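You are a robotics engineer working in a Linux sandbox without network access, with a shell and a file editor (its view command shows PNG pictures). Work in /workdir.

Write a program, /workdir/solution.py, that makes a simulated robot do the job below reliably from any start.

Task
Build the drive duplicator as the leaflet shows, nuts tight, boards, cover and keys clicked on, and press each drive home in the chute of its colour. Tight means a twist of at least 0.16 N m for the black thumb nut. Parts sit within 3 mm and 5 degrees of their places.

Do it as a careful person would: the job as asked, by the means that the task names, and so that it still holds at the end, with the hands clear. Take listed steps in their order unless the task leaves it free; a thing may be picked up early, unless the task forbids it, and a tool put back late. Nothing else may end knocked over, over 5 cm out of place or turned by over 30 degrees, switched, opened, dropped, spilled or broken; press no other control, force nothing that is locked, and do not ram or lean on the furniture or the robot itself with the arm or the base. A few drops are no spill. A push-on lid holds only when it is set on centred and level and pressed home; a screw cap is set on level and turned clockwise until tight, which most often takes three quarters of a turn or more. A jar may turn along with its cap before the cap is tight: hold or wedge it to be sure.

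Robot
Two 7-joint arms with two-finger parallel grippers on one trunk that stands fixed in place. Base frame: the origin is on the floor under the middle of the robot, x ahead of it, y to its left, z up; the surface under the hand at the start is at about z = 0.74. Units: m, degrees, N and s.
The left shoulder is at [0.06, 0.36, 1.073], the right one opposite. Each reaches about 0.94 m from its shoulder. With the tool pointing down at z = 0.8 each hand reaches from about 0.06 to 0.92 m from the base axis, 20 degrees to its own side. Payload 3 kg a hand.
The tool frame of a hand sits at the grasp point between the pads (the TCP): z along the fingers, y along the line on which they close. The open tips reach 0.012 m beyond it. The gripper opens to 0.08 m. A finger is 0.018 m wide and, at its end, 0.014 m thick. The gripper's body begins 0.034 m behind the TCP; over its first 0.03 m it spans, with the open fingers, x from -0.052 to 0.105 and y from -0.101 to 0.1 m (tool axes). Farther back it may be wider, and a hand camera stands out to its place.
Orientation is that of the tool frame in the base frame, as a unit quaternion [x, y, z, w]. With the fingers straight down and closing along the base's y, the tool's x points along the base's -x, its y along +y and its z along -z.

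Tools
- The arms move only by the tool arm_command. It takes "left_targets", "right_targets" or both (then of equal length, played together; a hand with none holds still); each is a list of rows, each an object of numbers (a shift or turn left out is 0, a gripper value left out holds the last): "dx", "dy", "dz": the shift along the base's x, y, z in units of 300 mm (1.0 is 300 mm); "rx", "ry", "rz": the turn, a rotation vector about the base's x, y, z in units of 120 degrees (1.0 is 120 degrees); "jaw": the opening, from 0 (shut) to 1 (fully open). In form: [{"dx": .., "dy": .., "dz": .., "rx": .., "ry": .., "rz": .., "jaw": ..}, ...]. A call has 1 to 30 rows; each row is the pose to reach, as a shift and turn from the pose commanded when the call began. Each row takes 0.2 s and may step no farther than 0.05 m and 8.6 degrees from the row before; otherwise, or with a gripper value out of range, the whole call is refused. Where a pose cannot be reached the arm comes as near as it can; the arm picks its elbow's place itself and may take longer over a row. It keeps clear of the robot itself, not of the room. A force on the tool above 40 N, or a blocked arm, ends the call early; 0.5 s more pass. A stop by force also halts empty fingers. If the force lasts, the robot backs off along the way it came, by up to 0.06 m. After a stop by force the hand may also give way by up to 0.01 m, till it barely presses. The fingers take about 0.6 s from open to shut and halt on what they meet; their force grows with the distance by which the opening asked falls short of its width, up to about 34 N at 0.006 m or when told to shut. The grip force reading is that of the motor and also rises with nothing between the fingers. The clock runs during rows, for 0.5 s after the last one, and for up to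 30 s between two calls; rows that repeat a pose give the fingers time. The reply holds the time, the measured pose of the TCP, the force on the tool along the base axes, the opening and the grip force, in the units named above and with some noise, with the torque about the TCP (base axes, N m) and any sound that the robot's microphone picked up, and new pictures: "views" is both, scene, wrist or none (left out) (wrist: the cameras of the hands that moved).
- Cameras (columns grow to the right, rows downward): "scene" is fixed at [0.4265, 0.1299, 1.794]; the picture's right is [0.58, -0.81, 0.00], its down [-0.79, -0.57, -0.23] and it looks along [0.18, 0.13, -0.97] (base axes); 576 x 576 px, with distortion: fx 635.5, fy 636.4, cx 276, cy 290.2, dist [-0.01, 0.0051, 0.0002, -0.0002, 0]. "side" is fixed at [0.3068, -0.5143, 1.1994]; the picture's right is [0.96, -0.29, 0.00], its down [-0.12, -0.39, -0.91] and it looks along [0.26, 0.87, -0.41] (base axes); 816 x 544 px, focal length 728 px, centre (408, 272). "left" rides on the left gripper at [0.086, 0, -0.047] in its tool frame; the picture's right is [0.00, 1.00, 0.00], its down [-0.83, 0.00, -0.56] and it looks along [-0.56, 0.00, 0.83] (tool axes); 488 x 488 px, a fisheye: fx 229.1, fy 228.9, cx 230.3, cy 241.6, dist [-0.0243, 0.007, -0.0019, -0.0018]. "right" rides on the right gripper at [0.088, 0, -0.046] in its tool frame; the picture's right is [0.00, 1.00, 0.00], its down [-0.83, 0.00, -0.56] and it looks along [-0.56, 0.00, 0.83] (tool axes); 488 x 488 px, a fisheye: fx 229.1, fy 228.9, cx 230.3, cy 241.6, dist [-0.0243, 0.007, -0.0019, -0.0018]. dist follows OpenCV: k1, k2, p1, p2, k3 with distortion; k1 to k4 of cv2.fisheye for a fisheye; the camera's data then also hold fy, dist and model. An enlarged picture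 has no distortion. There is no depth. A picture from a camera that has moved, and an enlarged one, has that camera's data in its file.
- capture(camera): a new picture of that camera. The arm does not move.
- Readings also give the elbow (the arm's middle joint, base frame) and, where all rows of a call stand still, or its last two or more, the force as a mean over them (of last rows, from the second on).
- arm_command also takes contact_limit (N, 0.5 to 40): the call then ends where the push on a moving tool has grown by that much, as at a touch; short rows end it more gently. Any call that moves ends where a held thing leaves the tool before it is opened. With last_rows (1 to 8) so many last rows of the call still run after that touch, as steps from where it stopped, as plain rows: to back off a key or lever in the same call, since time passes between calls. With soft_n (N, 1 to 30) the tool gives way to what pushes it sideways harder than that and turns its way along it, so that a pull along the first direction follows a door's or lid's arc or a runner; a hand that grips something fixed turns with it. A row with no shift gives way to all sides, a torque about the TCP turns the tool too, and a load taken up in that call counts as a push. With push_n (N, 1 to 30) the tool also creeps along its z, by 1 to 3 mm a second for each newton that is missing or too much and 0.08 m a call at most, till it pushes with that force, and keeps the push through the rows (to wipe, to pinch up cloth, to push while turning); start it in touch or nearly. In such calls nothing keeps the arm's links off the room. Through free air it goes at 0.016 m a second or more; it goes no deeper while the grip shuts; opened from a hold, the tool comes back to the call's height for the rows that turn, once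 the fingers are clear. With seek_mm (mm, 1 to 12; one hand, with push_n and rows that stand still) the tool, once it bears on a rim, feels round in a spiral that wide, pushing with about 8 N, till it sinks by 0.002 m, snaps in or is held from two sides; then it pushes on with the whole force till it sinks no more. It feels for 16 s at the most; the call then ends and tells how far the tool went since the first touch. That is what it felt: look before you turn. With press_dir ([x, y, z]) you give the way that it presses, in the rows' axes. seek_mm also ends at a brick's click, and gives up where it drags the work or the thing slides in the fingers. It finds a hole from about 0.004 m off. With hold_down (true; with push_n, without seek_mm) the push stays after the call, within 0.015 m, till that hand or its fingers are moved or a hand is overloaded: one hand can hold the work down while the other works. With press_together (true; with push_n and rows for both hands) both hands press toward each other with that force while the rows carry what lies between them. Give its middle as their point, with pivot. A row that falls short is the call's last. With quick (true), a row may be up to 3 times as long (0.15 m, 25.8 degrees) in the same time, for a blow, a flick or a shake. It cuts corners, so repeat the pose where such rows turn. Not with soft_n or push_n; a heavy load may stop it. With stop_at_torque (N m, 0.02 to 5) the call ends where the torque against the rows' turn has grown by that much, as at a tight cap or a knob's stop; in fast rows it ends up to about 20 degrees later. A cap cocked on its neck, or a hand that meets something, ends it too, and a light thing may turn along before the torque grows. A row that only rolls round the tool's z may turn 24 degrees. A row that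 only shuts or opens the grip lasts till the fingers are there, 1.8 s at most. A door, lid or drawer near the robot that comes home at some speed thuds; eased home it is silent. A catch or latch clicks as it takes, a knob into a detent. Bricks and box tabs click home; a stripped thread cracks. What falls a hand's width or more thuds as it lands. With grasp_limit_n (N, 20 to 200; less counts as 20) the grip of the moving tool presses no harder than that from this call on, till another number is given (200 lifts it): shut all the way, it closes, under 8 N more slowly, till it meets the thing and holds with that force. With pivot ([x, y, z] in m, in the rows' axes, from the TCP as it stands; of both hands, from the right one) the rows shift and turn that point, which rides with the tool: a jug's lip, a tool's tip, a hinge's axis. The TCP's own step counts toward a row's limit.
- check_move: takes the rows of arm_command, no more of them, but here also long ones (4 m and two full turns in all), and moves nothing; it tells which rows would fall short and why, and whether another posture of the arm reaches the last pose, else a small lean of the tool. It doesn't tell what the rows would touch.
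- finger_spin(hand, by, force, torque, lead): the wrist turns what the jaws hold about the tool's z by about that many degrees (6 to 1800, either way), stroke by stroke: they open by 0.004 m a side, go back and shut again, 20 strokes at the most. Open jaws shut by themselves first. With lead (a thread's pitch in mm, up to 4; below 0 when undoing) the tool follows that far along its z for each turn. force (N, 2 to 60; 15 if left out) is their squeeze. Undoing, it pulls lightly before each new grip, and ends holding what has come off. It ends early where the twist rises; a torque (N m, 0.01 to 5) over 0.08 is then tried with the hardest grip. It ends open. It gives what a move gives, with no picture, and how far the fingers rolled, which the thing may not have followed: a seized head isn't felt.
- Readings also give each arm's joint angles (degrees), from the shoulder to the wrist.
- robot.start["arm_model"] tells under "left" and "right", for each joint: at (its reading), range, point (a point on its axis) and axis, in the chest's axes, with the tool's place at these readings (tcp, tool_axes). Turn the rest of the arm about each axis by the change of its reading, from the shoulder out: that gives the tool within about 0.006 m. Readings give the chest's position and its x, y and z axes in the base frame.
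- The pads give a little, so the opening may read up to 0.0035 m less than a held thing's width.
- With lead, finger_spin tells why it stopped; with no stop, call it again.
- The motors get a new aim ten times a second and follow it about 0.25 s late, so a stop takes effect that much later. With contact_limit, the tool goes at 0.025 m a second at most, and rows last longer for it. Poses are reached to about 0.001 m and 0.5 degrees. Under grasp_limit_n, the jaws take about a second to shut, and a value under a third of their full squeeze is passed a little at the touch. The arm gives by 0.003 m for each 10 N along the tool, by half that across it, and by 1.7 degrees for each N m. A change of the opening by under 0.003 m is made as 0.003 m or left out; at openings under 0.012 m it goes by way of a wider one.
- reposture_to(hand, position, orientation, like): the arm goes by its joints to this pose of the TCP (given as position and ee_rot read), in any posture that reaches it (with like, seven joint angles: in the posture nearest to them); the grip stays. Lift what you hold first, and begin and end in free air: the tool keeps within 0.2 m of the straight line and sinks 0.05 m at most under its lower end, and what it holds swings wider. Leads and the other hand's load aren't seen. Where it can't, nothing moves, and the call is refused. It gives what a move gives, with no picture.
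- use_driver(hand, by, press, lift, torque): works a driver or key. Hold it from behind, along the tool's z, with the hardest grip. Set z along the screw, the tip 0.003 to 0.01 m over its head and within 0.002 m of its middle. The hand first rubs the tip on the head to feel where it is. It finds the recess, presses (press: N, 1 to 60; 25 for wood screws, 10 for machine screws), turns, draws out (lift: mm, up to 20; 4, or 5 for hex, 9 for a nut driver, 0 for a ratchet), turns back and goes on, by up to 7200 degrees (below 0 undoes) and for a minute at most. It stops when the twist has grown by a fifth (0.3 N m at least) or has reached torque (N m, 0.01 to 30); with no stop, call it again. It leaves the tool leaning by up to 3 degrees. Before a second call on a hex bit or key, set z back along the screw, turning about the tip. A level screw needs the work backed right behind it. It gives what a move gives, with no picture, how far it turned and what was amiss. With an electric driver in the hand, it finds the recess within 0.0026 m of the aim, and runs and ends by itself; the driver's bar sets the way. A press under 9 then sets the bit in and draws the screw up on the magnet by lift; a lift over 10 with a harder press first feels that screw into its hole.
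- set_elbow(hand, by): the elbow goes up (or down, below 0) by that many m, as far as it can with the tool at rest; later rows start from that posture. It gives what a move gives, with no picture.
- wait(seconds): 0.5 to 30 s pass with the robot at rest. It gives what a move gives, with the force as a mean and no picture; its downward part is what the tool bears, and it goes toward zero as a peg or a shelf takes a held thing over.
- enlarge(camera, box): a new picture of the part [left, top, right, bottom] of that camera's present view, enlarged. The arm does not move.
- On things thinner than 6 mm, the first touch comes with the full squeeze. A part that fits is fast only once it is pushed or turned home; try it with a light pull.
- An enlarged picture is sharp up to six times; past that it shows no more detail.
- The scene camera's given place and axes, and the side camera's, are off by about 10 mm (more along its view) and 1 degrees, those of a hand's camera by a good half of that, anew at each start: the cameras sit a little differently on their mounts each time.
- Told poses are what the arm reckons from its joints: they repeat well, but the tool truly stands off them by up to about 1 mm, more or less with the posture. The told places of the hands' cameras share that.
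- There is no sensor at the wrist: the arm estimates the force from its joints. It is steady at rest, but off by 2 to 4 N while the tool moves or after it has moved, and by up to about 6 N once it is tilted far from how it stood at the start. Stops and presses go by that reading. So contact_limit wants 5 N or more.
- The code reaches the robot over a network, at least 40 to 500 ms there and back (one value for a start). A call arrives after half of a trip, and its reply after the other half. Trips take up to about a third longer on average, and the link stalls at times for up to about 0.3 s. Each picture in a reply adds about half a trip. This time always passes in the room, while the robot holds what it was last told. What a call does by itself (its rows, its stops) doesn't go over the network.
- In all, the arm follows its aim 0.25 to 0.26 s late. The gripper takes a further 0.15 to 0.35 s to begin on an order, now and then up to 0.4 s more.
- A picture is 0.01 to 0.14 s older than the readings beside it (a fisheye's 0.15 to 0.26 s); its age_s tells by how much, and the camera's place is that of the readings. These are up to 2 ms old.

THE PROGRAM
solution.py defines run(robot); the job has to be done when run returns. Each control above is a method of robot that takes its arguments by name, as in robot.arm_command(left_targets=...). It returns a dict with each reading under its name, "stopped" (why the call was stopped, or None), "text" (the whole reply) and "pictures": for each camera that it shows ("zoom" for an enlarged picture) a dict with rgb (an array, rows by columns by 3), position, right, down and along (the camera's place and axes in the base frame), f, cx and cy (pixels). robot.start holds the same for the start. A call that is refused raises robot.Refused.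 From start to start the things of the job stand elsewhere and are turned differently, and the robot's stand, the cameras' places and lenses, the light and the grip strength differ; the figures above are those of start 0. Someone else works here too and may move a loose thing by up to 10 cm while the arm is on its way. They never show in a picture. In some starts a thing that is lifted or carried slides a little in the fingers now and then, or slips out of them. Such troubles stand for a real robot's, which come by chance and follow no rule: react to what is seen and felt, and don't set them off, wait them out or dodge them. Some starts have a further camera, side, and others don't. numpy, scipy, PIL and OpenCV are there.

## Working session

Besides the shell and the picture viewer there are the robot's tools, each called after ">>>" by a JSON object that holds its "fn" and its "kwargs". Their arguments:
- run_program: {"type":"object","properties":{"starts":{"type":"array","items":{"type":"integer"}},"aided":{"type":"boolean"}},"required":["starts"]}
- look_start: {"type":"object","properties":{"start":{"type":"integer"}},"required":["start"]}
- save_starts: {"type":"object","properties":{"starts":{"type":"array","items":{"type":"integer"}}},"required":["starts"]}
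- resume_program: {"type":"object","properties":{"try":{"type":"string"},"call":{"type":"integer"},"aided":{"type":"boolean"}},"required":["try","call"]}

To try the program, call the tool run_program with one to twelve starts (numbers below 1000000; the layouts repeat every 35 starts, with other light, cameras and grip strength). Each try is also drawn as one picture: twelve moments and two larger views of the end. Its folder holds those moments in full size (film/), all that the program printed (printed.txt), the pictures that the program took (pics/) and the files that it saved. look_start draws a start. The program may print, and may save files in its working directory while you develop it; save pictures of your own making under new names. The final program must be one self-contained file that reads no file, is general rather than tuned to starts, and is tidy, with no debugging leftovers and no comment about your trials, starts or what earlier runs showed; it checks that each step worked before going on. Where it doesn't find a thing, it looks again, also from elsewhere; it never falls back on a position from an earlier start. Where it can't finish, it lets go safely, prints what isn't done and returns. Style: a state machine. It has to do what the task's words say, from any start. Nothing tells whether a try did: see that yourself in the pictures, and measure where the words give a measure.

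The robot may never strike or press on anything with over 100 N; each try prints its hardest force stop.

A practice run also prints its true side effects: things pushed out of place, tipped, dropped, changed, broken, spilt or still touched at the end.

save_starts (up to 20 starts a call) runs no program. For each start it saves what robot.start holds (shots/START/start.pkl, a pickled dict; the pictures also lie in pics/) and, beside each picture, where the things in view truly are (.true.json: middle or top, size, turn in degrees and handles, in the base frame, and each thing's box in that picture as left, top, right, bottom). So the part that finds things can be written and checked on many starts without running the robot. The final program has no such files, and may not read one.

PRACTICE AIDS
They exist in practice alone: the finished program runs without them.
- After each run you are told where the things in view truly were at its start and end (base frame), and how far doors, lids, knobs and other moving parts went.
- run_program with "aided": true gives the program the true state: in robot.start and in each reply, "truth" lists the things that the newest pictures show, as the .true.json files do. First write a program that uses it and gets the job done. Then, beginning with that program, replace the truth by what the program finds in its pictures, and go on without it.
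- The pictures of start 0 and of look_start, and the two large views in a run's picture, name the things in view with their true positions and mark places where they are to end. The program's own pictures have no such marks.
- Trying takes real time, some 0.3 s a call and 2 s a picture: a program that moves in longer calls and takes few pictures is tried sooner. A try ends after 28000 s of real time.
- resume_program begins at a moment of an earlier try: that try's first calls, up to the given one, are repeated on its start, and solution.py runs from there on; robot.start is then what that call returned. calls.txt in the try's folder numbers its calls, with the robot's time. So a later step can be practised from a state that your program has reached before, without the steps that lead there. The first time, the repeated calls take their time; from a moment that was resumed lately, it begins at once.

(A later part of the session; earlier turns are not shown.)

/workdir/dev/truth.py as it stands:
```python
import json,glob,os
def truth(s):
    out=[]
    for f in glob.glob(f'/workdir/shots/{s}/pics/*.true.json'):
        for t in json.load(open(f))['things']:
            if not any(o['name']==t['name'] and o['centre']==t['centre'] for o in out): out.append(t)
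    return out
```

```bash
cd /workdir; sed -n '157,166p;220,229p' runs/032_start40/log.txt | cut -c1-200; python3 dev/show.py 32 40 400 163 184 185 186; cat dev/show.py | head -20
```

```text
== clamp bar -> left clamp bar left cost 2.01 w 64.00 at [ 0.  0. 19.] z [ 0.  0. -1.] askew 0 call 330 pic 163 t 640
   #331 465.7 l repo  [672.  458.8 813.3] F [ 1.  -0.3  2.2] w8.5 g0 
   #332 467.8 l arm_  [672.5 458.3 813.1] F [0.7 0.1 1.6] w74.5 g0 
  sight 0.68 0.63 true-est [ -89.9 -117.8    2.6] y-79.1 foot0.0
  level true-est [ -87.9 -117.8    0. ] y-79.1 foot0.0 inB [-188.9  -51.7    0. ] y-170.0
   #334 469.6 l arm_  [673.  454.9 813.2] F [-0.3  1.1  1.1] w74.5 g0 
   #335 473.2 l arm_ {'contact_limit': 7.0} [672.6 454.6 758.7] F [1.2 0.  2.3] w74.5 g0 
   #336 475.4 l arm_  [672.6 454.6 758.8] F [1.1 0.  2.2] w58.8 g37 
!! TROUBLE in pick : the fingers did not get hold of the clamp bar
   #338 478.3 l arm_  [672.6 454.6 758.8] F [1.1 0.  2.3] w64.8 g0 
== clamp bar -> spot left cost 21.47 w 20.00 at [ 0.  2. 20.] z [-0.   -0.21 -0.98] askew 20 call 422 pic 197 t 803
   #423 625.7 l repo  [488.4  -8.4 896. ] F [-0.7 -1.9  0.5] w36.1 g0 
   #424 627.6 l repo  [592.5 222.1 855.2] F [-1.  -1.4  0.1] w36.1 g0 
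   #425 629.3 l repo  [696.2 452.6 814.8] F [ 0.7 -1.8  0.6] w36.1 g0 
   #426 630.6 l arm_  [695.9 451.8 814.1] F [ 0.5 -1.3  1.1] w36.1 g0 
  sight 0.56 0.31 true-est [153.1  57.1   1.3] y84.4 foot0.0
  level true-est [153.4  56.6   0. ] y84.4 foot0.0 inB [-364.3  212.4    0. ] y174.0
   #428 632.4 l arm_  [692.9 457.3 815.3] F [ 0.1 -2.3  1.5] w36.1 g0 
   #429 636.4 l arm_ {'contact_limit': 7.0} [693.  457.6 763.3] F [ 0.2 -1.1  2.6] w36.1 g0  STOP: stopped in row 14 (left hand): the force on the tool changed by as much as was asked; the 
!! TROUBLE in pick : the fingers met something on their way down to the clamp bar
exec(open('/workdir/dev/ld.py').read())
run,start=sys.argv[1:3]; size=int(sys.argv[3]); ims=[]
for n in sys.argv[4:]:
    f=glob.glob(f'/workdir/runs/{int(run):03d}_start{start}/p{int(n):03d}_*.pkl')[0]; r=pickle.load(open(f,'rb'))
    ims.append(lab(cv2.resize(bgr(cv2.imdecode(r['pic']['rgb'],1)),(size,size),interpolation=cv2.INTER_AREA),f'{n} {r["tag"]}'))
k=max(1,1200//size); ims+=[ims[0]*0]*(-len(ims)%k if len(ims)>k else 0)
cv2.imwrite('/workdir/v/a.png',np.vstack([np.hstack(ims[i:i+k]) for i in range(0,len(ims),k)]))
```

```bash
cd /workdir; cat src/c_parts.py
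```

```text
# ---------------------------------------------------------------- the kit's parts (mm, from the middle of the foot)

ROWS = {"A": 49, "B": 5}
LETTERS = {"A": ([(-4.7, -4.4), (-1.25, 4.7)], [(1.25, 4.7), (4.7, -4.4)], [(-1.7, -2.5), (1.7, -2.5)]),
           "B": ([(-4.45, -4.6), (-4.45, 4.6)], [(-3.8, 5.25), (1.2, 5.25), (3.4, 4.4), (4.1, 2.5)],
                 [(-3.8, -5.25), (1.3, -5.25), (3.6, -4.5), (4.7, -2.4)])}
STUDS = ((-88, 27), (88, 27))
STEMS = (2, 26, 50)
PLATE = 10
PANEL = -47


def base_shape():
    s = Shape(3.0)
    s.solids += [Solid(rectangle(-103, 103, -74, 74), 3, 7.5), Solid(rectangle(-101, 101, -72, 72), 2, PLATE)]
    s.rim(rectangle(-104, 104, -75, 75), PLATE, trim=4, radius=3.7, weight=0.5)
    s.rim(rectangle(-104, 104, -75, 75), 2, face=-1, trim=4, radius=3.7, weight=0.2)
    s.pitch = 0.8
    for row, strokes in LETTERS.items():
        for stroke in strokes:
            for (x0, y0), (x1, y1) in zip(stroke, stroke[1:]):
                s.edge((x0, y0 + ROWS[row], PLATE), (x1, y1 + ROWS[row], PLATE), UP, UP, weight=2)
    for x, y in [(x, y) for y in ROWS.values() for x in (-66, -35, 28, 66)] + [(-48, -47), (36, -55)]:
        s.cylinder(x, y, 3, PLATE, 13, top=0.3, foot=1)
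        s.cylinder(x, y, 2, 13, 15, sides=0)
    for x, y in STUDS:
        s.cylinder(x, y, 2.95, PLATE, 37.5, top=0, foot=1)
        s.ring(x, y, 2.95, 38.7, radius=1.5)
    return s.done()


def board_shape(length, width, top):
    s = Shape()
    s.box(-length, length, -width, width, top - 1.6, top, sides=0)
    s.box(0.2 - length, length - 0.2, 0.1 - width, width - 0.1, 0, top - 1.6, top=0, foot=0.5, corner=1.5)
    return s


def connector_shape():
    s = board_shape(45, 13, 7.6)
    s.box(-42, 1.2, 7.45, 11.6, 7.6, 14.3, foot=0.5)
    return s.done()


def switch_shape():
    s = board_shape(60, 16, 7.8)
    s.box(-52, -16, -4.9, 4.9, 7.8, 14, foot=0.5)
    for x in STEMS:
        s.box(x - 6, x + 6, -6, 6, 7.8, 11.3, sides=0)
        s.box(x - 2.3, x + 2.3, -2.3, 2.3, 11.3, 21.9, foot=0.5)
    return s.done()


def chute_shape():
    s = Shape(1.5)
    for side in (-1, 1):
        s.solids += [Solid(rectangle(-55.2, 55.2, *sorted(side * np.array([14.5, 17.5]))), 0, 51.8),
                     Solid(rectangle(*sorted(side * np.array([52.2, 55.2])), -17.5, 17.5), 0, 51.8)]
        s.box(*sorted(side * np.array([54, 98])), -12, 12, 0, 5.8, foot=0.5)
        s.ring(side * 66, 0, 3.25, 5.8, wall=-1)
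    outline = rectangle(-55.2, 55.2, -17.5, 17.5)
    s.rim(outline, 51.8)
    s.rim(outline, 0, face=-1, weight=0.5)
    s.uprights(outline, 0, 51.8)
    s.rim(rectangle(-51.3, 51.3, -13.55, 13.55), 49.7, wall=-1)
    return s.done()


def clamp_shape():
    s = Shape(0.7)
    s.box(-10, 10, -32, 32, 5.3, 15, foot=1, corner=2.2)
    s.box(-9.6, 9.6, -9.3, 9.3, 0, 5.3, top=0, foot=0.5)
    s.ring(0, 0, 3.35, 0, face=-1, wall=-1)
    s.ring(0, 0, 3.35, 15, wall=-1)
    return s.done()


def nut_shape():
    s = Shape(0.6)
    s.cylinder(0, 0, 11.7, 0, 10.5, top=0, sides=0.5, foot=0.5)
    s.cylinder(0, 0, 11, 10.5, 11.5, sides=0)
    s.ring(0, 0, 3.35, 11.5, wall=-1)
    return s.done()


def display_shape():
    s = Shape(0.7)
    s.box(-20.85, 20.85, -8.95, 8.95, 6.2, 17, foot=1)
    s.box(-15, 15, -1.8, 1.8, 0, 6.2, top=0, foot=1)
    s.rim(rectangle(-18.1, 18.1, -6.55, 6.55), 17)
    return s.done()


def cover_shape():
    s = Shape()
    s.box(-63.5, 63.5, -19.5, 19.5, 0, 16.1, foot=0.5, corner=2.2)
    s.solids = [Solid(rectangle(*span), 0, 16.1) for span in (
        (-63.5, -56, -18.3, 18.3), (-62.3, -12, -19.5, -10), (-62.3, -12, 10, 19.5), (-12, 62.3, -19.5, 19.5),
        (62.3, 63.5, -18.3, 18.3))]
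    s.rim(rectangle(-56, -12, -10, 10), 16.1, wall=-1)
    for x in STEMS:
        s.rim(rectangle(x - 3.6, x + 3.6, -3.6, 3.6), 16.1, wall=-1)
    return s.done()


def key_shape():
    s = Shape(0.5)
    s.cylinder(0, 0, 7.5, 0, 9.7, top=0, foot=1)
    s.solids.append(Solid(circle(0, 0, 6.5, 12), 9.7, 10.9))
    s.ring(0, 0, 7.5, 10.9, radius=1.2)
    s.ring(0, 0, 4.1, 0, face=-1, wall=-1, weight=2)
    return s.done()


def drive_shape():
    s = Shape(1.5)
    s.solids += [Solid(rectangle(-50.8, 50.8, -11, 13), 0, 144), Solid(rectangle(-46, 46, -13, 0), 0, 141),
                 Solid(rectangle(-44, 44, -10, 10), 144, 147)]
    s.rim(rectangle(-40.2, 40.2, -9.3, 9.3), 147)
    s.edge((-45, -11, 144.2), (45, -11, 144.2), UP, (0, -1, 0), weight=0.3)
    for x in (-50.8, 50.8):
        out = (np.sign(x), 0, 0)
        s.edge((40.2 * out[0], -8.5, 147), (40.2 * out[0], 8.5, 147), UP, out, weight=2)
        s.edge((x, 13, 1), (x, 13, 143), out, (0, 1, 0), weight=0.3)
        s.edge((x, -10.5, 1), (x, -10.5, 141), out, out, weight=0.15)
        s.edge((x, -9, 143.8), (x, 12, 143.8), UP, out, weight=0.5)
        s.edge((x, -9, 0), (x, 12, 0), -UP, out, weight=1.5)
        rail = [(out[0] * u, v, 144) for u, v in ((45.9, 10), (45.9, 12.8), (50, 12.8))]
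        for p, q in zip(rail, rail[1:]):
            s.edge(p, q, UP, UP, weight=5)
        for hole in (circle(6.7, z, 1.6, 8) for z in (28.5, 70.1, 130.1)):
            for p, q in zip(hole, np.roll(hole, -1, 0)):
                s.edge((x, *p), (x, *q), out, out, weight=2.5)
    return s.done()


class Grip:
    """A way to hold a part: the tool's pose T in the part's frame and the width between the pads.

    The tips are at (x, y, z) in mm. They close along the part's y, or along its x for a yaw of 90. Where reach or room
    is short, the hand meets the part askew, at the pose `first`. The part then lines up with the pads more or less."""

    def __init__(self, x, y, z, yaw, pitch, width, cost, roll, skew):
        R, slant = tool_down(yaw, pitch), math.radians(math.hypot(roll, skew))
        self.T = pose(np.array([x, y, z + 8 * abs(math.sin(math.radians(pitch)))]) * MM - 12 * MM * R[:, 2], R)
        self.first = pose(apply(self.T, 4 * MM * UP), rot_z(skew) @ R @ rot_x(roll)) @ place(z=-4)
        self.width, self.askew = width * MM, slant > 0
        self.widest = (width + 18 * math.sin(slant)) / math.cos(slant) * MM
        self.opening = min(OPEN, self.widest + 10 * MM)
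        tips = [(u * 9 * MM, v * (self.opening / 2 + 13 * MM), 12 * MM) for u in (-1, 1) for v in (-1, 1)]
        self.first[2, 3] += max(0.0, 0.5 * MM - apply(self.first, tips)[:, 2].min())
        self.tips = apply(self.first, tips)
        self.cost = cost + (pitch / 25) ** 2 + (6 + abs(roll) + abs(skew) / 4) * self.askew


def grips(spots, yaw, width, cost=0.0, pitches=(0, -12, 12, -18, -24, 24, -36), both_ways=True, slants=((0, 0),)):
    return [Grip(x, y, z, yaw + flip, pitch, width, cost + extra, *slant) for x, y, z, extra in spots
            for flip in ((0, 180) if both_ways else (0,)) for pitch in pitches for slant in slants]


def askew(spots, yaw, width, rolls, skews=(), pitches=(0, -12, 12, -24, 24, -36), both_ways=False):
    rolls, skews = ([0] + [sign * angle for angle in angles for sign in (-1, 1)] for angles in (rolls, skews))
    return grips(spots, yaw, width, 0, pitches, both_ways, [(roll, skew) for roll in rolls for skew in skews][1:])


class Paint:
    """A patch of one colour on top of a part. Colours are tones less those of the base."""

    def __init__(self, colour, x, y, z):
        light = np.exp(np.linalg.solve(TONES, colour))
        self.colours = np.log(light + GLARES[:, None]) @ TONES.T
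        self.leeway = (0.4 + 0.6 * math.hypot(*colour[1:]), 0.1, 0.09) + np.abs(self.colours) * (0, 0.2, 0.25)
        spans = [np.linspace(*span, 5) if np.ndim(span) else [span] for span in (x, y, z)]
        self.points = np.stack(np.meshgrid(*spans), -1).reshape(-1, 3) * MM

    def moved(self, T):
        other = copy.copy(self)
        other.points = apply(T, self.points)
        return other

    def agreement(self, tones):
        """How well these tones agree with the paint under more or less glare, from 0 to 1."""
        misses = np.sum(((tones[:, None] - self.colours) / self.leeway) ** 2, -1)
        return np.mean(np.max(np.exp(-0.5 * misses - 0.7 * GLARES), 1))


GLARES = np.array([0, 0.12, 0.3, 0.6])
GREY, WHITE, BLACK = (-0.05, 0, 0), (0.2, 0.02, 0.03), (-1.15, -0.03, 0)
GREEN, TEAL, ORANGE = (-0.65, -0.42, 0), (-0.55, -0.5, -0.16), (-0.4, 0.31, 0.47)
RED, YELLOW = (-0.67, 0.58, 0.3), (-0.17, 0.1, 0.55)
BLUE, SCREEN = (-0.7, -0.28, -0.35), (-0.17, -0.05, 0.09)


class Kind:
    """A kind of part. top is the height of its clearest rims; turns lists the turns that leave it the same.

    A part that clicks on has presses: ways to set the fingertips on its middle."""

    def __init__(self, name, shape, top, paints, turns=(0,), holds=(), presses=()):
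        self.name, self.shape, self.top, self.paints = name, shape, top * MM, paints
        self.turns, self.grips, self.presses, self.round = turns, holds, presses, len(turns) > 2
        self.part, self.righted = self, np.eye(4)


def resting(shape, R, core):
    """The pose in which a shape that is turned by R touches the table, with the point core over the origin."""
    corners = np.vstack([solid.corners for solid in shape.solids]) @ R.T
    return pose(-np.r_[(R @ core)[:2], corners[:, 2].min()], R)


class Lie(Kind):
    """A way in which a small part can lie after a fall: turned by yaw, then tilted about y.

    The fingers close along y, round the point `core` mm up the part's axis, and tilt it back by `back` degrees.
    From there it drops onto its next face. Grips from the side only serve to take it to where there is room."""

    def __init__(self, part, yaw, tilt, back, core, width, paints):
        T, after = (resting(part.shape, rot_y(angle) @ rot_z(yaw), core * MM * UP) for angle in (tilt, tilt - back))
        shape, holds = Shape(), []
        shape.add(part.shape, T)
        shape.done().skin = apply(T, np.vstack([part.shape.skin, part.shape.point]))
        middles = np.array([apply(at, core * MM * UP) for at in (T, after)]) / MM
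        for flip, later in ((0, back), (180, -back)):
            for pitch in range(-51, 34, 3):
                slants = np.radians([pitch, np.clip(pitch + later, -51, 51)])
                depth = min(5, *(middles[:, 2] - 1 - 9 * np.abs(np.sin(slants))) / np.cos(slants))
                tips = middles[0] + depth * tool_down(flip, pitch)[:, 2] - 8 * abs(math.sin(slants[0])) * UP
                holds += [Grip(*tips, flip, pitch, width, 5 - depth, 0, 0)] * int(depth > -1)
        across, side = np.ptp(shape.corners[:, 0]) / MM, [(shape.middle[0] / MM, 0, 2, 0)]
        holds += grips(side, 90, across, 3) + askew(side, 90, across, [8], (20, 35), both_ways=True)
        super().__init__(part.name, shape, shape.middle[2] / MM, [paint.moved(T) for paint in paints],
                         part.turns if tilt == 180 else (0,), holds)
        self.part, self.righted = part, after @ inv(T)


def presses(x, y, z, yaws, opening=0):
    return [grip for yaw in yaws for grip in grips([(x, y, z, 0)], yaw, opening, pitches=(0, -10, 10, -20, 20))]


HALF, ROUND = (0, 180), tuple(range(0, 360, 15))
CHUTE_GRIPS = (grips([(x, 0, 36, abs(x) / 15) for x in (0, -25, 25)], 0, 35, both_ways=False)
               + grips([(x, y, 38, abs(x) / 15) for x in (0, -25, 25) for y in (-15.5, 15.5)], 0, 4, 0.5,
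                       both_ways=False)
               + grips([(x, 0, 36, 0) for x in (-53.2, 53.2)], 90, 4, 2.0, (0, -8, 8, -16, 16), False)
               + grips([(x, 0, 39, 0) for x in (-53.2, 53.2)], 90, 4, 2.0, (-24, 24, -30, 30), False)
               + askew([(0, 0, 36, 0)], 0, 35, (8, 16, 24)))
KEY_GRIPS = grips([(0, 0, 2, 0)], 0, 15, both_ways=False) + askew([(0, 0, 2, 0)], 0, 15, [8])
DRIVE_GRIPS = (grips([(0, 0, 126, 0), (0, 0, 132, 2), (-25, 0, 126, 5), (25, 0, 126, 5)], 0, 26,
                     pitches=range(-60, 61, 10))
               + askew([(0, 0, 126, 0)], 0, 26, (5, 10, 15, 20, 25), (), range(-45, 46, 15), True))

BASE = Kind("base", base_shape(), 7, [Paint(GREY, (x - 10, x + 10), (-68, -62), PLATE) for x in (-80, 0, 80)])
CONNECTOR = Kind("connector board", connector_shape(), 7.6,
                 [Paint(GREEN, (5, 40), (-11, -8), 7.6), Paint(GREEN, (-40, 40), (-6, 0), 7.6),
                  Paint(BLACK, (-38, -3), (9, 10), 14.3)],
                 holds=grips([(x, 0, 1.5, abs(x) / 10) for x in (0, -18, 18)], 0, 26)
                 + grips([(-20, 9.5, 8.6, 0)], 90, 44, 4.0)
                 + askew([(-8, 9.5, 8.6, 0)], 0, 4.2, [8], (20, 40), both_ways=True), presses=presses(0, -3, 7.6, [90]))
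CHUTE, KEY, DRIVE = chute_shape(), key_shape(), drive_shape()
TEAL_CHUTE, ORANGE_CHUTE = (
    Kind(name + " chute", CHUTE, 51, [Paint(colour, (-50, 50), y, 51.3) for y in (-15.6, 15.6)], HALF, CHUTE_GRIPS)
    for name, colour in (("teal", TEAL), ("orange", ORANGE)))
CLAMP = Kind("clamp bar", clamp_shape(), 15, [Paint(GREY, (-6, 6), y, 15) for y in ((-28, -8), (8, 28))], HALF,
             grips([(0, 0, 6.5, 0)], 90, 20, 1.0, both_ways=False) + grips([(0, 0, 6.5, 0)], 0, 64, both_ways=False)
             + askew([(0, 0, 6.5, 0)], 90, 20, [8], (20, 35, 50)))
NUT = Kind("thumb nut", nut_shape(), 11.5, [Paint(BLACK, (-7, 7), (-7, 7), 11.5)], ROUND,
           grips([(0, 0, 2, 0)], 0, 23.5, pitches=(0, -8, 8, -16, 16, 24, *range(-39, -23, 3)), both_ways=False)
           + askew([(0, 0, 2, 0)], 0, 23.5, [8]))
SWITCH = Kind("switch board", switch_shape(), 7.2,
              [Paint(GREEN, (-55, 55), y, 7.8) for y in (-12, 12)] + [Paint(BLACK, (-48, -20), (-3, 3), 14)],
              holds=grips([(26, 0, 14.8, 0)], 90, 52.6, 2.0) + grips([(14, 0, 14.8, 0)], 90, 28.6, 2.0)
              + grips([(x, 0, 1.5, abs(x) / 8) for x in (0, -25, 25, -50, 50)], 0, 32)
              + askew([(2, 0, 13, 0)], 0, 4.6, (8, 16), (20, 40), both_ways=True),
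              presses=presses(-24, 0, 14, [0]))
DISPLAY = Kind("display", display_shape(), 17,
               [Paint(SCREEN, (-14, 14), (-4, 4), 17)] + [Paint(BLUE, (-16, 16), y, 17) for y in (-7.75, 7.75)], HALF,
               grips([(0, 0, 7.5, 0)], 0, 18, both_ways=False) + grips([(0, 0, 7.5, 0)], 90, 41.7, both_ways=False)
               + askew([(0, 0, 7.5, 0)], 0, 18, [8], (20, 35, 50)) + askew([(0, 0, 7.5, 0)], 90, 41.7, (), (12, 24)),
               presses(0, 0, 17, [0, 90]))
COVER = Kind("cover", cover_shape(), 16.1, [Paint(BLACK, (-58, 58), y, 16.1) for y in (-15, 15)],
             holds=grips([(x, 0, 4, abs(x) / 20) for x in (0, -25, 25)], 0, 39)
             + grips([(x, 0, 2, 0) for x in (-62.5, 62.5)], 0, 39, 3.0, (-36, -30, -24, -18, 18, 24, 30, 36))
             + grips([(-59.75, y, 10.5, 0) for y in (-4.5, 4.5)], 90, 7.5, 8.0, (-36, -27, 27, 36))
             + askew([(0, 0, 4, 0)], 0, 39, [8], (20, 35), both_ways=True),
             presses=presses(0, 0, 16.1, [0], 12))
KEY_COLOURS = {"white": WHITE, "red": RED, "yellow": YELLOW}
WHITE_KEY, RED_KEY, YELLOW_KEY = KEYS = tuple(
    Kind(name + " key", KEY, 10, [Paint(colour, (-4, 4), (-4, 4), 10.9)], ROUND, KEY_GRIPS, presses(0, 0, 10.9, [0]))
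    for name, colour in KEY_COLOURS.items())
TEAL_DRIVE, ORANGE_DRIVE = (
    Kind(name + " drive", DRIVE, 146, [Paint(colour, x, (-6, 6), 147) for x in ((-35, -5), (5, 35))],
         holds=DRIVE_GRIPS, presses=presses(0, 0, 147, [0, 45, 90, 135]))
    for name, colour in (("teal", TEAL), ("orange", ORANGE)))
LIES = [Lie(CLAMP, 0, 90, 66, 10, 64, [Paint(GREY, -10, y, (8, 12)) for y in ((-28, -5), (5, 28))]),
        Lie(CLAMP, 0, 180, 75, 10, 64, [Paint(GREY, (-6, 6), y, 5.3) for y in ((-28, -14), (14, 28))]),
        Lie(NUT, 0, 90, 54, 5.7, 23.5, [Paint(BLACK, -11.7, (-3, 3), (3, 8))]),
        Lie(DISPLAY, 90, 38, 38, 11.6, 41.7, DISPLAY.paints[:1] + [Paint(BLUE, (-16, 16), 8.95, (9, 15))]),
        Lie(DISPLAY, 90, 90, 60, 11.6, 41.7, [Paint(BLUE, (-16, 16), 8.95, (9, 15))]),
        Lie(DISPLAY, 90, 180, 75, 11.6, 41.7, [Paint(BLUE, (-16, 16), y, 6.2) for y in (-7, 7)])]
for key, colour in zip(KEYS, KEY_COLOURS.values()):
    LIES += [Lie(key, 0, 90, 60, 5.4, 15, [Paint(colour, -7.5, (-2, 2), (3, 8))]),
             Lie(key, 0, 180, 69, 5.4, 15, [Paint(colour, (-2, 2), y, 0) for y in (-5.8, 5.8)])]


class Seat:
    """A place in the duplicator. The part first meets it `entry` mm above it, and slides in freely to `rest` mm."""

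    def __init__(self, kind, label, x, y, z, entry, rest):
        self.kind, self.name, self.T = kind, (label + " " + kind.name).strip(), place(x, y, z)
        self.entry, self.rest = entry * MM, rest * MM


LEAFLET = [
    [Seat(CONNECTOR, side, 0, y, PLATE, 5, 1) for side, y in zip(("rear", "front"), ROWS.values())],
    [Seat(TEAL_CHUTE, "", 0, ROWS["A"], PLATE, 15, 0), Seat(ORANGE_CHUTE, "", 0, ROWS["B"], PLATE, 15, 0)],
    [Seat(CLAMP, side, x, y, PLATE + 0.6, 28.5, 0) for side, (x, y) in zip(HANDS, STUDS)],
    [Seat(NUT, side, x, y, PLATE + 15.6, 13.5, 6.4) for side, (x, y) in zip(HANDS, STUDS)],
    [Seat(SWITCH, "", 0, PANEL, PLATE, 5, 1)],
    [Seat(DISPLAY, "", -34, PANEL, PLATE + 7.8, 6.5, 1.5)],
    [Seat(COVER, "", 0, PANEL, PLATE, 25, 1.5)],
    [Seat(kind, "", x, PANEL, PLATE + 16.5, 6, 1.5) for kind, x in zip((WHITE_KEY, RED_KEY, YELLOW_KEY), STEMS)],
    [Seat(kind, "", 0, y, PLATE + 8.5, 44, 6) for kind, y in zip((TEAL_DRIVE, ORANGE_DRIVE), ROWS.values())],
]
```

View /workdir/v/a.png

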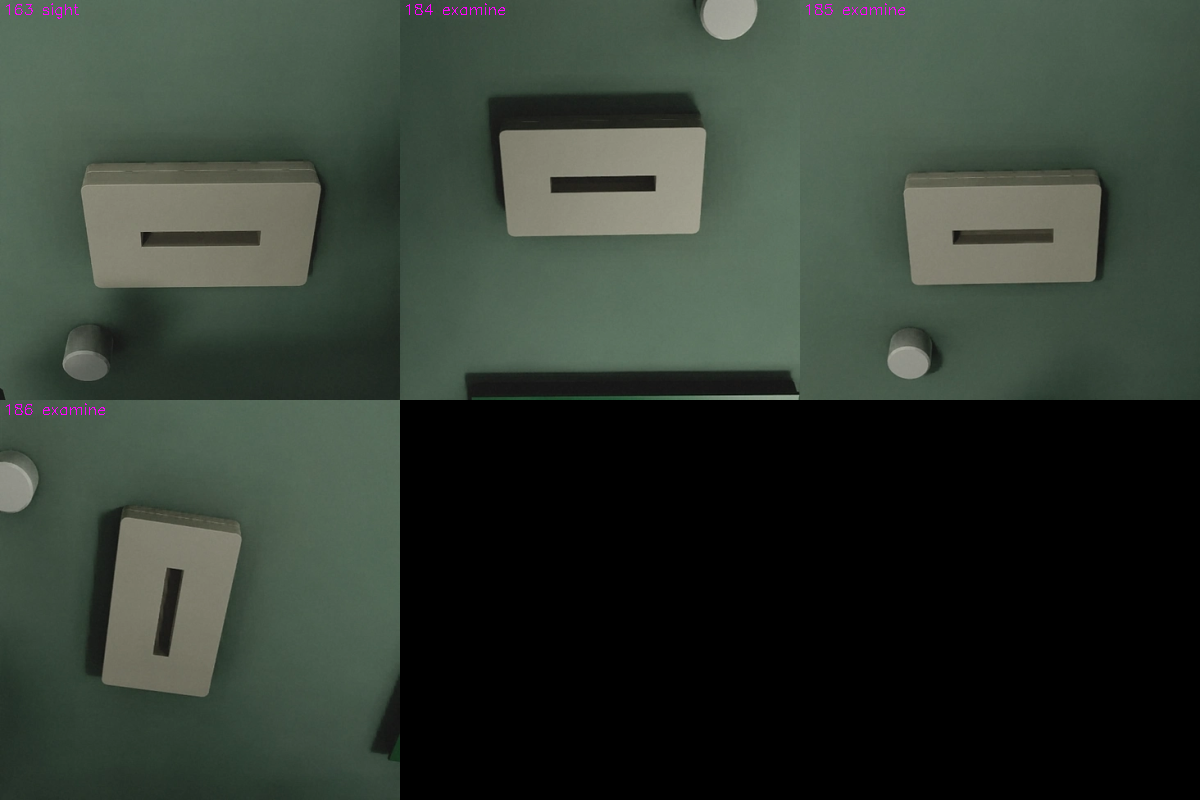

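View /workdir/shots/5/pics/000_scene.png

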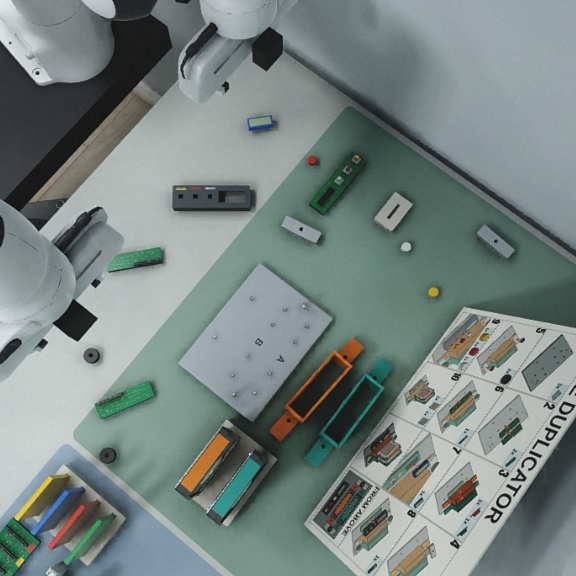

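```bash
cd /workdir; sed -n 1,140p src/h_find.py; cat dev/sv.py
```

```text
# ---------------------------------------------------------------- searching the table for a shape

BINS, RIM_POINTS = 12, 56


def clear_of_hand(view, uv):
    """Which of these pixels show the table, not the hand."""
    if view.mask is None:
        view.mask = np.ones(view.rgb.shape[:2], np.uint8)
        for shape, T, _ in view.screens:
            corners = apply(inv(view.T) @ T, shape.solids[0].corners)
            lines = np.linspace(corners[:, None], corners[None], 9).reshape(-1, 3)
            seen = view.pixels(lines[lines[:, 2] > 0.2 * np.linalg.norm(lines, axis=1)])
            if len(seen) and (shape is FINGER or not view.model):
                cv2.fillConvexPoly(view.mask, cv2.convexHull(seen.astype(np.int32)), 0)
        view.mask = cv2.erode(view.mask, np.ones((9, 9), np.uint8), borderValue=0)
    return sample(view.mask, uv) * view.inside(uv) > 0


def edge_maps(views, height, low, high, cell):
    """For each direction, how clearly an edge crosses each cell of a level plane, and where that plane is seen."""
    x, y = (np.arange(a, b, cell) for a, b in zip(low, high))
    maps, seen = np.zeros((BINS, len(x), len(y)), np.float32), np.zeros((len(x), len(y)), bool)
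    for view in views:
        rim = np.array([(u, v) for u in (0, 0.5, 1) for v in (0, 0.5, 1)]) * view.size
        rays = view.rays(rim)
        rays[:, 2] = np.minimum(rays[:, 2], -0.1)
        ends = (view.T[:3, 3] + rays * (height - view.T[2, 3]) / rays[:, 2:])[:, :2]
        (i0, j0), (i1, j1) = (np.clip((f(ends, 0) - low) / cell, 0, seen.shape).astype(int) for f in (np.min, np.max))
        if min(i1 - i0, j1 - j0) < 8:
            continue
        uv = np.float32(view.project(np.stack(np.broadcast_arrays(x[i0:i1, None], y[j0:j1], height), -1)))
        valid = cv2.erode(clear_of_hand(view, uv).astype(np.uint8), np.ones((3, 3), np.uint8)) > 0
        blur = 0.5 * cell * view.f[0] / (view.T[2, 3] - height)
        flat = sample(smoothed(view, 0.7 if blur < 1 else 1.4 if blur < 2 else 2.8), uv)
        edges = directions(flat, 0.014) * valid[..., None]
        clearness = total(edges * edges) + 1e-9
        for k, angle in enumerate(np.arange(BINS) * 2 * np.pi / BINS):
            along = np.maximum(0, edges @ np.float32([-math.cos(angle), math.sin(angle)]))
            np.maximum(maps[k, i0:i1, j0:j1], along * along * along / clearness, out=maps[k, i0:i1, j0:j1])
        seen[i0:i1, j0:j1] |= valid
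    return maps, seen


def template(kind, yaw, eye):
    """The places and directions of a kind's edges in the level plane of its top, as seen from the direction eye.

    Of a part that stands upright, only the rims of its top count."""
    shape, R = kind.shape, rot_z(yaw)
    index = np.flatnonzero((shape.a[:, 2] - shape.b[:, 2] > 0.9) & (np.abs(shape.point[:, 2] - kind.top) < 4 * MM))
    points = shape.point[index] + shape.b[index] * shape.radius[index, None]
    if kind in LIES:
        index, points = shape.visible(eye @ R)
    some = np.linspace(0, len(index) - 1, RIM_POINTS).astype(int)
    flat = np.column_stack([np.eye(2), -eye[:2] / eye[2]]) @ R
    x, y = flat @ shape.along[index[some]].T
    return (points[some] - kind.top * UP) @ flat.T, np.round(np.arctan2(x, -y) * BINS / np.pi).astype(int) % BINS


def candidates(views, kind, foot, low, high, count):
    """The likeliest poses of a kind within the corners low and high. For a lie, the views have to look one way.

    Edges have to be there both along and across it, so that long straight lines don't pass for it."""
    eye, halves = (-views[0].T[:3, 2], 2) if kind in LIES else (UP, 1)
    radius = np.linalg.norm(template(kind, 0, eye)[0], axis=1).max()
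    cell = 0.65 * MM + radius / 60
    yaws = [0] if kind.round else np.linspace(0, 180 * halves, halves * round(2 * radius / cell), endpoint=False)
    templates = [template(kind, yaw, eye) for yaw in yaws]
    edge = math.ceil(max(np.abs(points).max() for points, _ in templates) / cell) + 1
    low = np.asarray(low) - edge * cell
    maps, seen = edge_maps(views, foot + kind.top, low, np.asarray(high) + edge * cell, cell)
    crowd = cv2.blur(maps.mean(0), (9, 9))
    for edges in maps:
        edges[:] = np.where(seen, cv2.GaussianBlur(edges, (0, 0), 0.7) - crowd, 0.15)
    n, m = np.array(seen.shape) - 2 * edge
    best, turn = np.full((n, m), -1.0, np.float32), np.zeros((n, m))
    for yaw, (points, bins) in zip(yaws, templates):
        sums, groups = np.zeros((2, n, m), np.float32), (bins - bins[0] + BINS // 4) % BINS // (BINS // 2)
        for group, k, (i, j) in zip(groups, bins, edge + np.round(points / cell).astype(int)):
            sums[group] += maps[k][i:i + n, j:j + m]
        counts = np.maximum(1, np.bincount(groups, minlength=2)).tolist()
        score = ((sums[0] + sums[1]) / RIM_POINTS + np.minimum(sums[0] / counts[0], sums[1] / counts[1])) / 2
        turn[score > best] = yaw
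        best = np.maximum(best, score)
    peaks = np.argwhere((best >= cv2.dilate(best, np.ones((9, 9), np.uint8))) & (best > 0.2))
    peaks = peaks[np.argsort(-best[tuple(peaks.T)])[:count]]
    return [pose((*(low + (p + edge) * cell), foot), rot_z(turn[tuple(p)])) for p in peaks]


def colours(view, kind, paint, T):
    """The tones of a patch of paint, or None where the view doesn't show it."""
    eye = apply(inv(T), view.T[:3, 3])
    uv = view.project(apply(T, paint.points))
    shown = clear_of_hand(view, uv) & (unit(eye - paint.points)[:, 2] > 0.2)
    shown &= ~kind.shape.hides(paint.points, eye, -0.8 * MM)
    return tones(sample(view.rgb, uv[None, shown]))[0] - view.grey if shown.mean() > 0.5 else None


def likeness(views, kind, T):
    """How well a kind's colours agree with the pictures, from 0 to 1. The best view counts, since others may glare."""
    matches = []
    for paint in kind.paints:
        found = [tones for tones in (colours(view, kind, paint, T) for view in views) if tones is not None]
        if found:
            matches.append(max(map(paint.agreement, found)))
    return np.mean(matches) if matches else 0.0


def showing(views, shape, T):
    """Those of the views that show some of the shape."""
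    points = apply(T, np.vstack([shape.corners, shape.middle]))
    return [view for view in views if view.inside(view.project(points)).any()]


def alike(kind, A, B, distance=4 * MM, angle=6):
    """Whether two poses are about the same for a thing of this kind."""
    return np.linalg.norm(A[:3, 3] - B[:3, 3]) < distance and (
        kind.round or min(angle_between(A @ place(yaw=turn), B) for turn in kind.turns) < angle)


def grounded(shape, T):
    """The pose T, set upright on the table. A drive may stand a little higher, in its rack."""
    return pose((*T[:2, 3], TABLE + 2 * MM * (shape is DRIVE)), rot_z(yaw_of(T)))


def appraise(sets, kind, T):
    """How well the sets of pictures, each taken from one place, bear out a kind near the pose T; and its pose."""
    shape, fits, T = kind.shape, [], grounded(kind.shape, T)
    spread = (3, 3, 1.5, 1, 1, 3) if shape is DRIVE else (3, 3, 0.7, 0.3, 0.3, 3)
    poses = [T @ place(yaw=yaw) for yaw in (range(-6, 7, 2) if kind in LIES else [0])]
    for views in sorted(sets, key=lambda views: np.linalg.norm(views[0].T[:3, 3] - T[:3, 3]))[:3]:
        views = showing(views, shape, T)
        if any(clear_of_hand(view, view.project(apply(T, [kind.top * UP])))[0] for view in views):
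            rough = sweep(views, shape, poses, lattice(np.eye(3)[:2], 4, 1), count=2)
            found, support = best_fit(views, shape, rough, spread, (1.5, 1.0, 0.7))
            fits.append((support * likeness(views, kind, found) ** 0.7, found))
    if not fits:
        return 0.0, T
    fits.sort(key=lambda found: -found[0])
    return np.mean([score for score, _ in fits[:2]]), fits[0][1]
exec(open('/workdir/dev/feas2.py').read().split("if __name__")[0])
import hashlib
class St: pass
def stations_of(run,n):
    st=Fake(n).start
    C=pickle.load(open('/workdir/dev/cache/%s.pkl'%hashlib.md5(repr(np.round(np.r_[st['left_position'],st['right_position'],st['pictures']['scene']['position']],3).tolist()).encode()).hexdigest()[:10],'rb'))
    R=recs(run,'survey',n)[:72]; out=[]
    for k in range(0,72,12):
        s=St(); fix,grey=C['hands'][R[k]['cam']=='right']
        for r in R[k:k+12]: r['v'].T=r['v'].told@fix; r['v'].grey=grey
        s.wholes=[R[k+i]['v'] for i in (0,10,11)]; s.zooms=[r['v'] for r in R[k+1:k+10]]; out.append(s)
    return out,C
def true_things(n): return [Thing(NAMES[t['name']],pose([*t['centre'][:2],t['foot_top_z'][0]],rot_z(t['yaw']))) for t in truth(n) if t['name'] in NAMES]
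```

```bash
cd /workdir; sed -n 190,315p src/h_find.py; cat dev/ld.py
```

```text
def label_lead(views, drive, others):
    """By how much the face that should bear a drive's label is lighter than its back, which is black."""
    lights = []
    for side in (-1, 1):
        own = np.array([(x, 13 * side, z) for x in (-42, -38, 38, 42) for z in range(90, 138, 4)]) * MM
        points, found = apply(drive.T, own), []
        for view in views:
            uv, eye = view.project(points), view.T[:3, 3]
            shown = clear_of_hand(view, uv) & (side * unit(apply(inv(drive.T), eye) - own)[:, 1] > 0.2)
            for other in others:
                shown &= ~other.kind.shape.hides(apply(inv(other.T), points), apply(inv(other.T), eye), 3 * MM)
            found += list((tones(sample(view.rgb, uv[None]))[0] - view.grey)[shown, 0])
        lights.append(np.median(found) if len(found) > 8 else -1.05)
    return lights[0] - lights[1]


def overlap(kind, T, other, at):
    """Whether two things at these poses would stand in each other."""
    return any(np.mean(box_room(apply(inv(B) @ A, a.skin), b.low, b.high) < 0) > 0.3
               for a, A, b, B in ((kind.shape, T, other.shape, at), (other.shape, at, kind.shape, T)))


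def choose(sightings, wanted, taken=()):
    """The best sightings, as many of each part as the list wanted names. Small things give way to large ones."""
    wanted, chosen = list(wanted), []
    for _, kind, T in sorted(sightings, key=lambda s: -s[0] - 2 * np.ptp(s[1].part.shape.corners, axis=0).max()):
        if kind.part in wanted and not any(overlap(kind, T, other.kind, other.T) for other in chosen + list(taken)):
            wanted.remove(kind.part)
            chosen.append(Thing(kind, T))
    return chosen


def stereo(views, things):
    """Points above the table, apart from these things, in whole pictures that were taken side by side."""
    first = views[0]
    known = np.zeros(first.rgb.shape[:2], np.uint8)
    for thing in things:
        for solid in thing.kind.shape.solids:
            hull = cv2.convexHull(first.project(apply(thing.T, solid.corners)).astype(np.int32))
            cv2.fillConvexPoly(known, hull, 1)
    uv = np.stack(np.meshgrid(*(np.arange(0, n, 2.0) for n in first.size)), -1)
    rays, eye = first.rays(uv), first.T[:3, 3]
    valid = (rays[..., 2] < -0.55) & ((rays @ first.tool[:3, :3]) @ (0.2, 0, 1) > 0.1) & clear_of_hand(first, uv)
    valid &= cv2.dilate(known, np.ones((13, 13), np.uint8))[::2, ::2] == 0
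    rays /= -np.minimum(rays[..., 2:], -0.4)
    fine = np.float32(np.stack(np.meshgrid(*(np.arange(n) / 8 for n in first.size)), -1))

    def power(image):
        return cv2.blur(total(image * image), (7, 7))[::2, ::2]

    own, *rest = (image - cv2.GaussianBlur(image, (0, 0), 3) for image in (smoothed(view, 0.7) for view in views))
    detail = power(own)
    drops = 1 / np.linspace(1 / (eye[2] - TABLE + 0.04), 1 / (eye[2] - TABLE - 0.22), 80)
    costs = np.zeros((len(drops), *detail.shape), np.float32)
    for cost, drop in zip(costs, drops):
        for view, image in zip(views[1:], rest):
            seen = sample(image, sample(np.float32(view.project(eye + drop * rays[::4, ::4])), fine))
            cost += power(own - seen) / (detail + 2e-4) / len(rest)
    best = np.clip(costs.argmin(0), 3, len(drops) - 4)
    far, before, at, after, near = (np.take_along_axis(costs, best[None] + k, 0)[0] for k in (-3, -1, 0, 1, 3))
    for k in range(-4, 5):
        np.put_along_axis(costs, np.clip(best[None] + k, 0, len(drops) - 1), 9, 0)
    valid &= (detail > 4e-4) & (at < 0.5) & (np.minimum(far, near) > at + 0.12) & (costs.min(0) > 1.5 * at + 0.08)
    level = best + np.clip(0.5 * (before - after) / np.maximum(before - 2 * at + after, 1e-6), -1, 1)
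    points = eye + rays[valid] * np.interp(level[valid], np.arange(len(drops)), drops)[:, None]
    return points[points[:, 2] > TABLE + 8 * MM]


def columns(clouds, things):
    """Short posts under those points which two of the clouds agree on and none of these things explain."""
    points = np.vstack(clouds)
    witnesses = sum(cKDTree(cloud).query(points, distance_upper_bound=0.02)[0] < 1 for cloud in clouds)
    points = points[(witnesses > 1) & (cKDTree(points).query_ball_point(points, 7 * MM, return_length=True) >= 8)]
    for thing in things:
        points = points[box_room(apply(inv(thing.T), points), thing.kind.shape.low, thing.kind.shape.high) > 10 * MM]
    cells = np.unique(np.round((points - TABLE * UP) / (7 * MM)), axis=0)
    cells = np.unique(np.vstack([cells, cells - (0, 0, 3), cells - (0, 0, 6)]), axis=0)
    return cells[cells[:, 2] > 0] * 7 * MM + TABLE * UP


def left_edge(wholes):
    """The y of the first long straight line on the left, where the mat ends before the wall, or None."""
    low, cell = np.array([0.62, 0.46]), 2 * MM
    maps, seen = edge_maps(wholes, TABLE, low, (0.9, 0.8), cell)
    share = maps[BINS // 2].sum(0) / np.maximum(seen.sum(0), 40)
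    return low[1] + cell * np.argmax(share > 0.75) if share.max() > 0.75 else None


def calibrate(sets, wholes, guess):
    """Finds the error of the camera's mount from sets of pictures of the base and whole ones of the open fingers.

    Gives it together with the base's pose and the share of edges found."""
    spread = np.array([30, 30, 0.5, 0.1, 0.1, 10, 8, 8, 8, 0.8, 0.8, 0.8])
    seen = []
    for views in sets:
        for view in views:
            view.T = view.told
        for T in candidates(views, BASE, TABLE, guess[:2, 3] - 0.04, guess[:2, 3] + 0.04, 1):
            sight = unit(T[:3, 3] - views[0].T[:3, 3])
            poses = [shifted(T @ place(yaw=half + yaw), depth * MM * sight)
                     for half in HALF for yaw in (-1, 0, 1) for depth in range(-15, 16, 5)]
            poses = sweep(views, BASE.shape, poses, lattice(np.eye(3)[:2], 5, 1))
            seen.append((views[0], *best_fit(views, BASE.shape, poses, (3, 3, 4, 1, 1, 1))))
    if len(seen) < 3:
        return np.eye(4), guess, 0.0
    frame = max(seen, key=lambda found: found[2])[1]
    frame = pose((*frame[:2, 3], TABLE), rot_z(yaw_of(frame)))

    def base(x, view):
        return view.told @ inv(view.told @ twist(x[6:])) @ frame @ twist(x[:6])

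    def pads(x, view):
        return view.told @ inv(view.told @ twist(x[6:])) @ view.tool

    def misses(x):
        return np.concatenate([0.3 * x / spread] + [untwist(inv(T) @ base(x, view)) * (2, 2, 1, 1, 1, 4) * support
                                                    for view, T, support in seen])

    rough = least_squares(lambda x: misses(x - 1), np.ones(12), loss="soft_l1", diff_step=1e-3).x - 1
    sights = [(view, BASE.shape, base) for views in sets for view in views]
    x, _ = adjust(sights, rough, spread, (1.5, 1, 0.7))
    for view in map(copy.copy, wholes):
        view.T, view.screens = view.told, []
        sights.append((view, PADS, pads))
    x, support = adjust(sights, x, spread, (3, 2, 1.5, 1, 0.7, 0.5, 0.4))
    return twist(x[6:]), frame @ twist(x[:6]), support
import sys,glob,pickle
sys.path.insert(0,'/workdir/dev')
for _p in sorted(glob.glob('/workdir/src/*.py')):
    exec(compile(open(_p).read(),_p,'exec'))
from mont import mont
np.set_printoptions(precision=3,suppress=True,linewidth=170)
def recs(run,pat='*',start='*'):
    out=[]
    for f in sorted(glob.glob(f'/workdir/runs/{int(run):03d}_start{start}/p[0-9]*_{pat}.pkl')):
        r=pickle.load(open(f,'rb'))
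        if r['pic']['rgb'].ndim<3: r['pic']['rgb']=cv2.imdecode(r['pic']['rgb'],1)
        r['v']=View(r['pic'])
        if 'fix' in r: r['v'].T=r['v'].told@r['fix']; r['v'].tool=r['tool']; r['v'].screens=[(PALM if a else FINGER,T,g) for a,T,g in r['screens']]
        r['tag']=r['tag']; r['n']=int(f.split('/')[-1][1:].split('_')[0]); out.append(r)
    return out
def bgr(v): return np.ascontiguousarray((v.rgb if hasattr(v,'rgb') else v)[...,::-1])
def lab(im,t):
    im=im.copy(); cv2.putText(im,str(t),(3,14),0,0.5,(255,0,255),1); return im
def draw(v,items,im=None,match=False):
    im=bgr(v).copy() if im is None else im
    for shape,T,*scr in items:
        o=Outline(v,shape,T,scr[0] if scr else (),most=3000)
        if len(o.index)<1: continue
        o.match(max(2,0.5*o.scale))
        for u,f,t in zip(o.uv,o.offset,o.trust):
            ok=abs(f)<0.7+0.25*o.scale and t>0.3
            x,y=int(round(u[0])),int(round(u[1]))
            im[y:y+1,x:x+1]=(255,0,255) if ok else (0,255,255)
    return im
def ortho(v,T,x0,x1,y0,y1,z,res,grid=5,plane='xy'):
    xs=np.arange(x0,x1,res);ys=np.arange(y1,y0,-res);X,Y=np.meshgrid(xs,ys);Z=np.full(X.shape,z)
    G=np.stack({'xy':[X,Y,Z],'xz':[X,Z,Y],'yz':[Z,X,Y]}[plane],-1)*MM
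    uv=v.project(apply(T,G)).astype(np.float32)
    im=cv2.remap(bgr(v),uv[...,0],uv[...,1],cv2.INTER_CUBIC)
    im=(255*(im/255.)**0.75).astype(np.uint8)
    if grid:
        for x in np.arange(math.ceil(x0/grid)*grid,x1,grid):
            for y in np.arange(math.ceil(y0/grid)*grid,y1,grid):
                cv2.drawMarker(im,(int(round((x-x0)/res)),int(round((y1-y)/res))),(255,0,255),cv2.MARKER_CROSS,3)
            if x%(2*grid)==0: cv2.putText(im,'%g'%x,(int((x-x0)/res)-8,im.shape[0]-3),0,0.4,(255,0,255),1)
        for y in np.arange(math.ceil(y0/grid)*grid,y1,grid): cv2.putText(im,'%g'%y,(0,int((y1-y)/res)+4),0,0.4,(255,0,255),1)
    return im
def truthpose(r,name,k=0):
    t=[t for t in r['truth'] if t['name']==name][k]
    return pose([*t['centre'][:2],t['foot_top_z'][0]],rot_z(t['yaw']))
```

```bash
cd /workdir; cat dev/feas2.py | head -40; ls runs/*/cell01.pkl; for d in runs/0[2-3]*; do n=$(ls $d | grep -c survey); [ $n -gt 71 ] && echo -n "$(basename $d) "; done
```

```text
exec(open('/workdir/dev/ld.py').read())
exec(open('/workdir/dev/truth.py').read())
import time
NAMES={'duplicator base':BASE,'orange drive chute':ORANGE_CHUTE,'teal drive chute':TEAL_CHUTE,'clamp bar':CLAMP,'connector board':CONNECTOR,'target drive':ORANGE_DRIVE,'source drive':TEAL_DRIVE,'black thumb nut':NUT,'switch board':SWITCH,'display module':DISPLAY,'switch cover':COVER,'white key cap':WHITE_KEY,'red key cap':RED_KEY,'yellow key cap':YELLOW_KEY}
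class Fake:
    class Refused(Exception): pass
    def __init__(s,n): s.start=pickle.load(open(f'/workdir/shots/{n}/start.pkl','rb'))
def make(n):
    cell=Cell(Fake(n))
    th=[Thing(NAMES[t['name']],pose([*t['centre'][:2],t['foot_top_z'][0]],rot_z(t['yaw']))) for t in truth(n) if t['name'] in NAMES]
    cell.base=[t for t in th if t.kind is BASE][0]; cell.things=[t for t in th if t.kind is not BASE]
    cell.surveyed=True
    ymax=max(apply(t.T,t.kind.shape.corners)[:,1].max() for t in th)
    cell.wall=min(w for w in (.52,.572,.622,.672,9) if w>ymax)+.028
    cell.clutter=np.vstack([apply(t.T,RACK.skin()) for t in cell.things if t.kind.shape is DRIVE])
    import hashlib,os
    st=cell.hands[0].robot.start
    f='/workdir/dev/cache/%s.pkl'%hashlib.md5(repr(np.round(np.r_[st['left_position'],st['right_position'],st['pictures']['scene']['position']],3).tolist()).encode()).hexdigest()[:10]
    if os.path.exists(f):
        C=pickle.load(open(f,'rb')); K={k.name:k for k in NAMES.values()}; est=[Thing(K[n],T) for n,T in C['things']]
        for t in th:
            c=[e for e in est if e.kind is t.kind]
            if not c: print('   survey missed',t.kind.name); continue
            e=min(c,key=lambda e:np.linalg.norm(e.T[:3,3]-t.T[:3,3]))
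            if not alike(t.kind,e.T,t.T,5*MM,4): print('   survey off',t.kind.name,(e.T[:3,3]-t.T[:3,3])*1e3,yaw_of(e.T)-yaw_of(t.T))
        cell.base,*cell.things=est; cell.clutter,cell.wall=C['clutter'],C['wall']; cell.cached=True
        if cell.missing(): print('   missing',[k.name for k in cell.missing()])
    return cell
def why(cell,th,T,rise,picking):
    res=[]
    for a in cell.approaches(th,T,rise,picking):
        for i,g in enumerate(a.grips):
            for j in range(len(a.places)):
                if a.costs[i,j]<np.inf:
                    c,X=a.hand.arm.spheres(a.postures[i,j]); o=a.obstacles
                    l=o.links(c[0]); h=min(o.hand(shifted(X[0],u*rise*UP),g.opening if picking else g.width+RELEASE) for u in (0,.15,.4,.7,1))
                    res.append((min(l,h),l,h,a,i,j))
    res.sort(key=lambda r:-r[0])
    print('   ','pick' if picking else 'put',th.kind.name,T[:2,3],'yaw %.0f'%yaw_of(T),'far',[round(float(np.linalg.norm((h.arm.shoulder-T[:3,3])[:2])),3) for h in cell.hands],'n',len(res),'ok',sum(r[0]>LEAST_ROOM for r in res))
    for m,l,h,a,i,j in res[:2]:
runs/031_start1/cell01.pkl
runs/031_start29/cell01.pkl
runs/031_start31/cell01.pkl
runs/031_start6/cell01.pkl
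runs/032_start35/cell01.pkl
runs/032_start37/cell01.pkl
runs/032_start38/cell01.pkl
runs/032_start39/cell01.pkl
runs/032_start40/cell01.pkl
runs/032_start42/cell01.pkl
runs/032_start43/cell01.pkl
022_start10 022_start11 022_start12 022_start13 022_start14 022_start15 022_start9 023_start17 023_start20 023_start22 023_start23 023_start27 026_start16 026_start18 026_start19 026_start21 026_start24 026_start25 026_start26 028_start28 028_start29 028_start30 028_start31 028_start32 028_start33 028_start34 032_start35 032_start37 032_start38 032_start39 032_start40 032_start42 032_start43 
```

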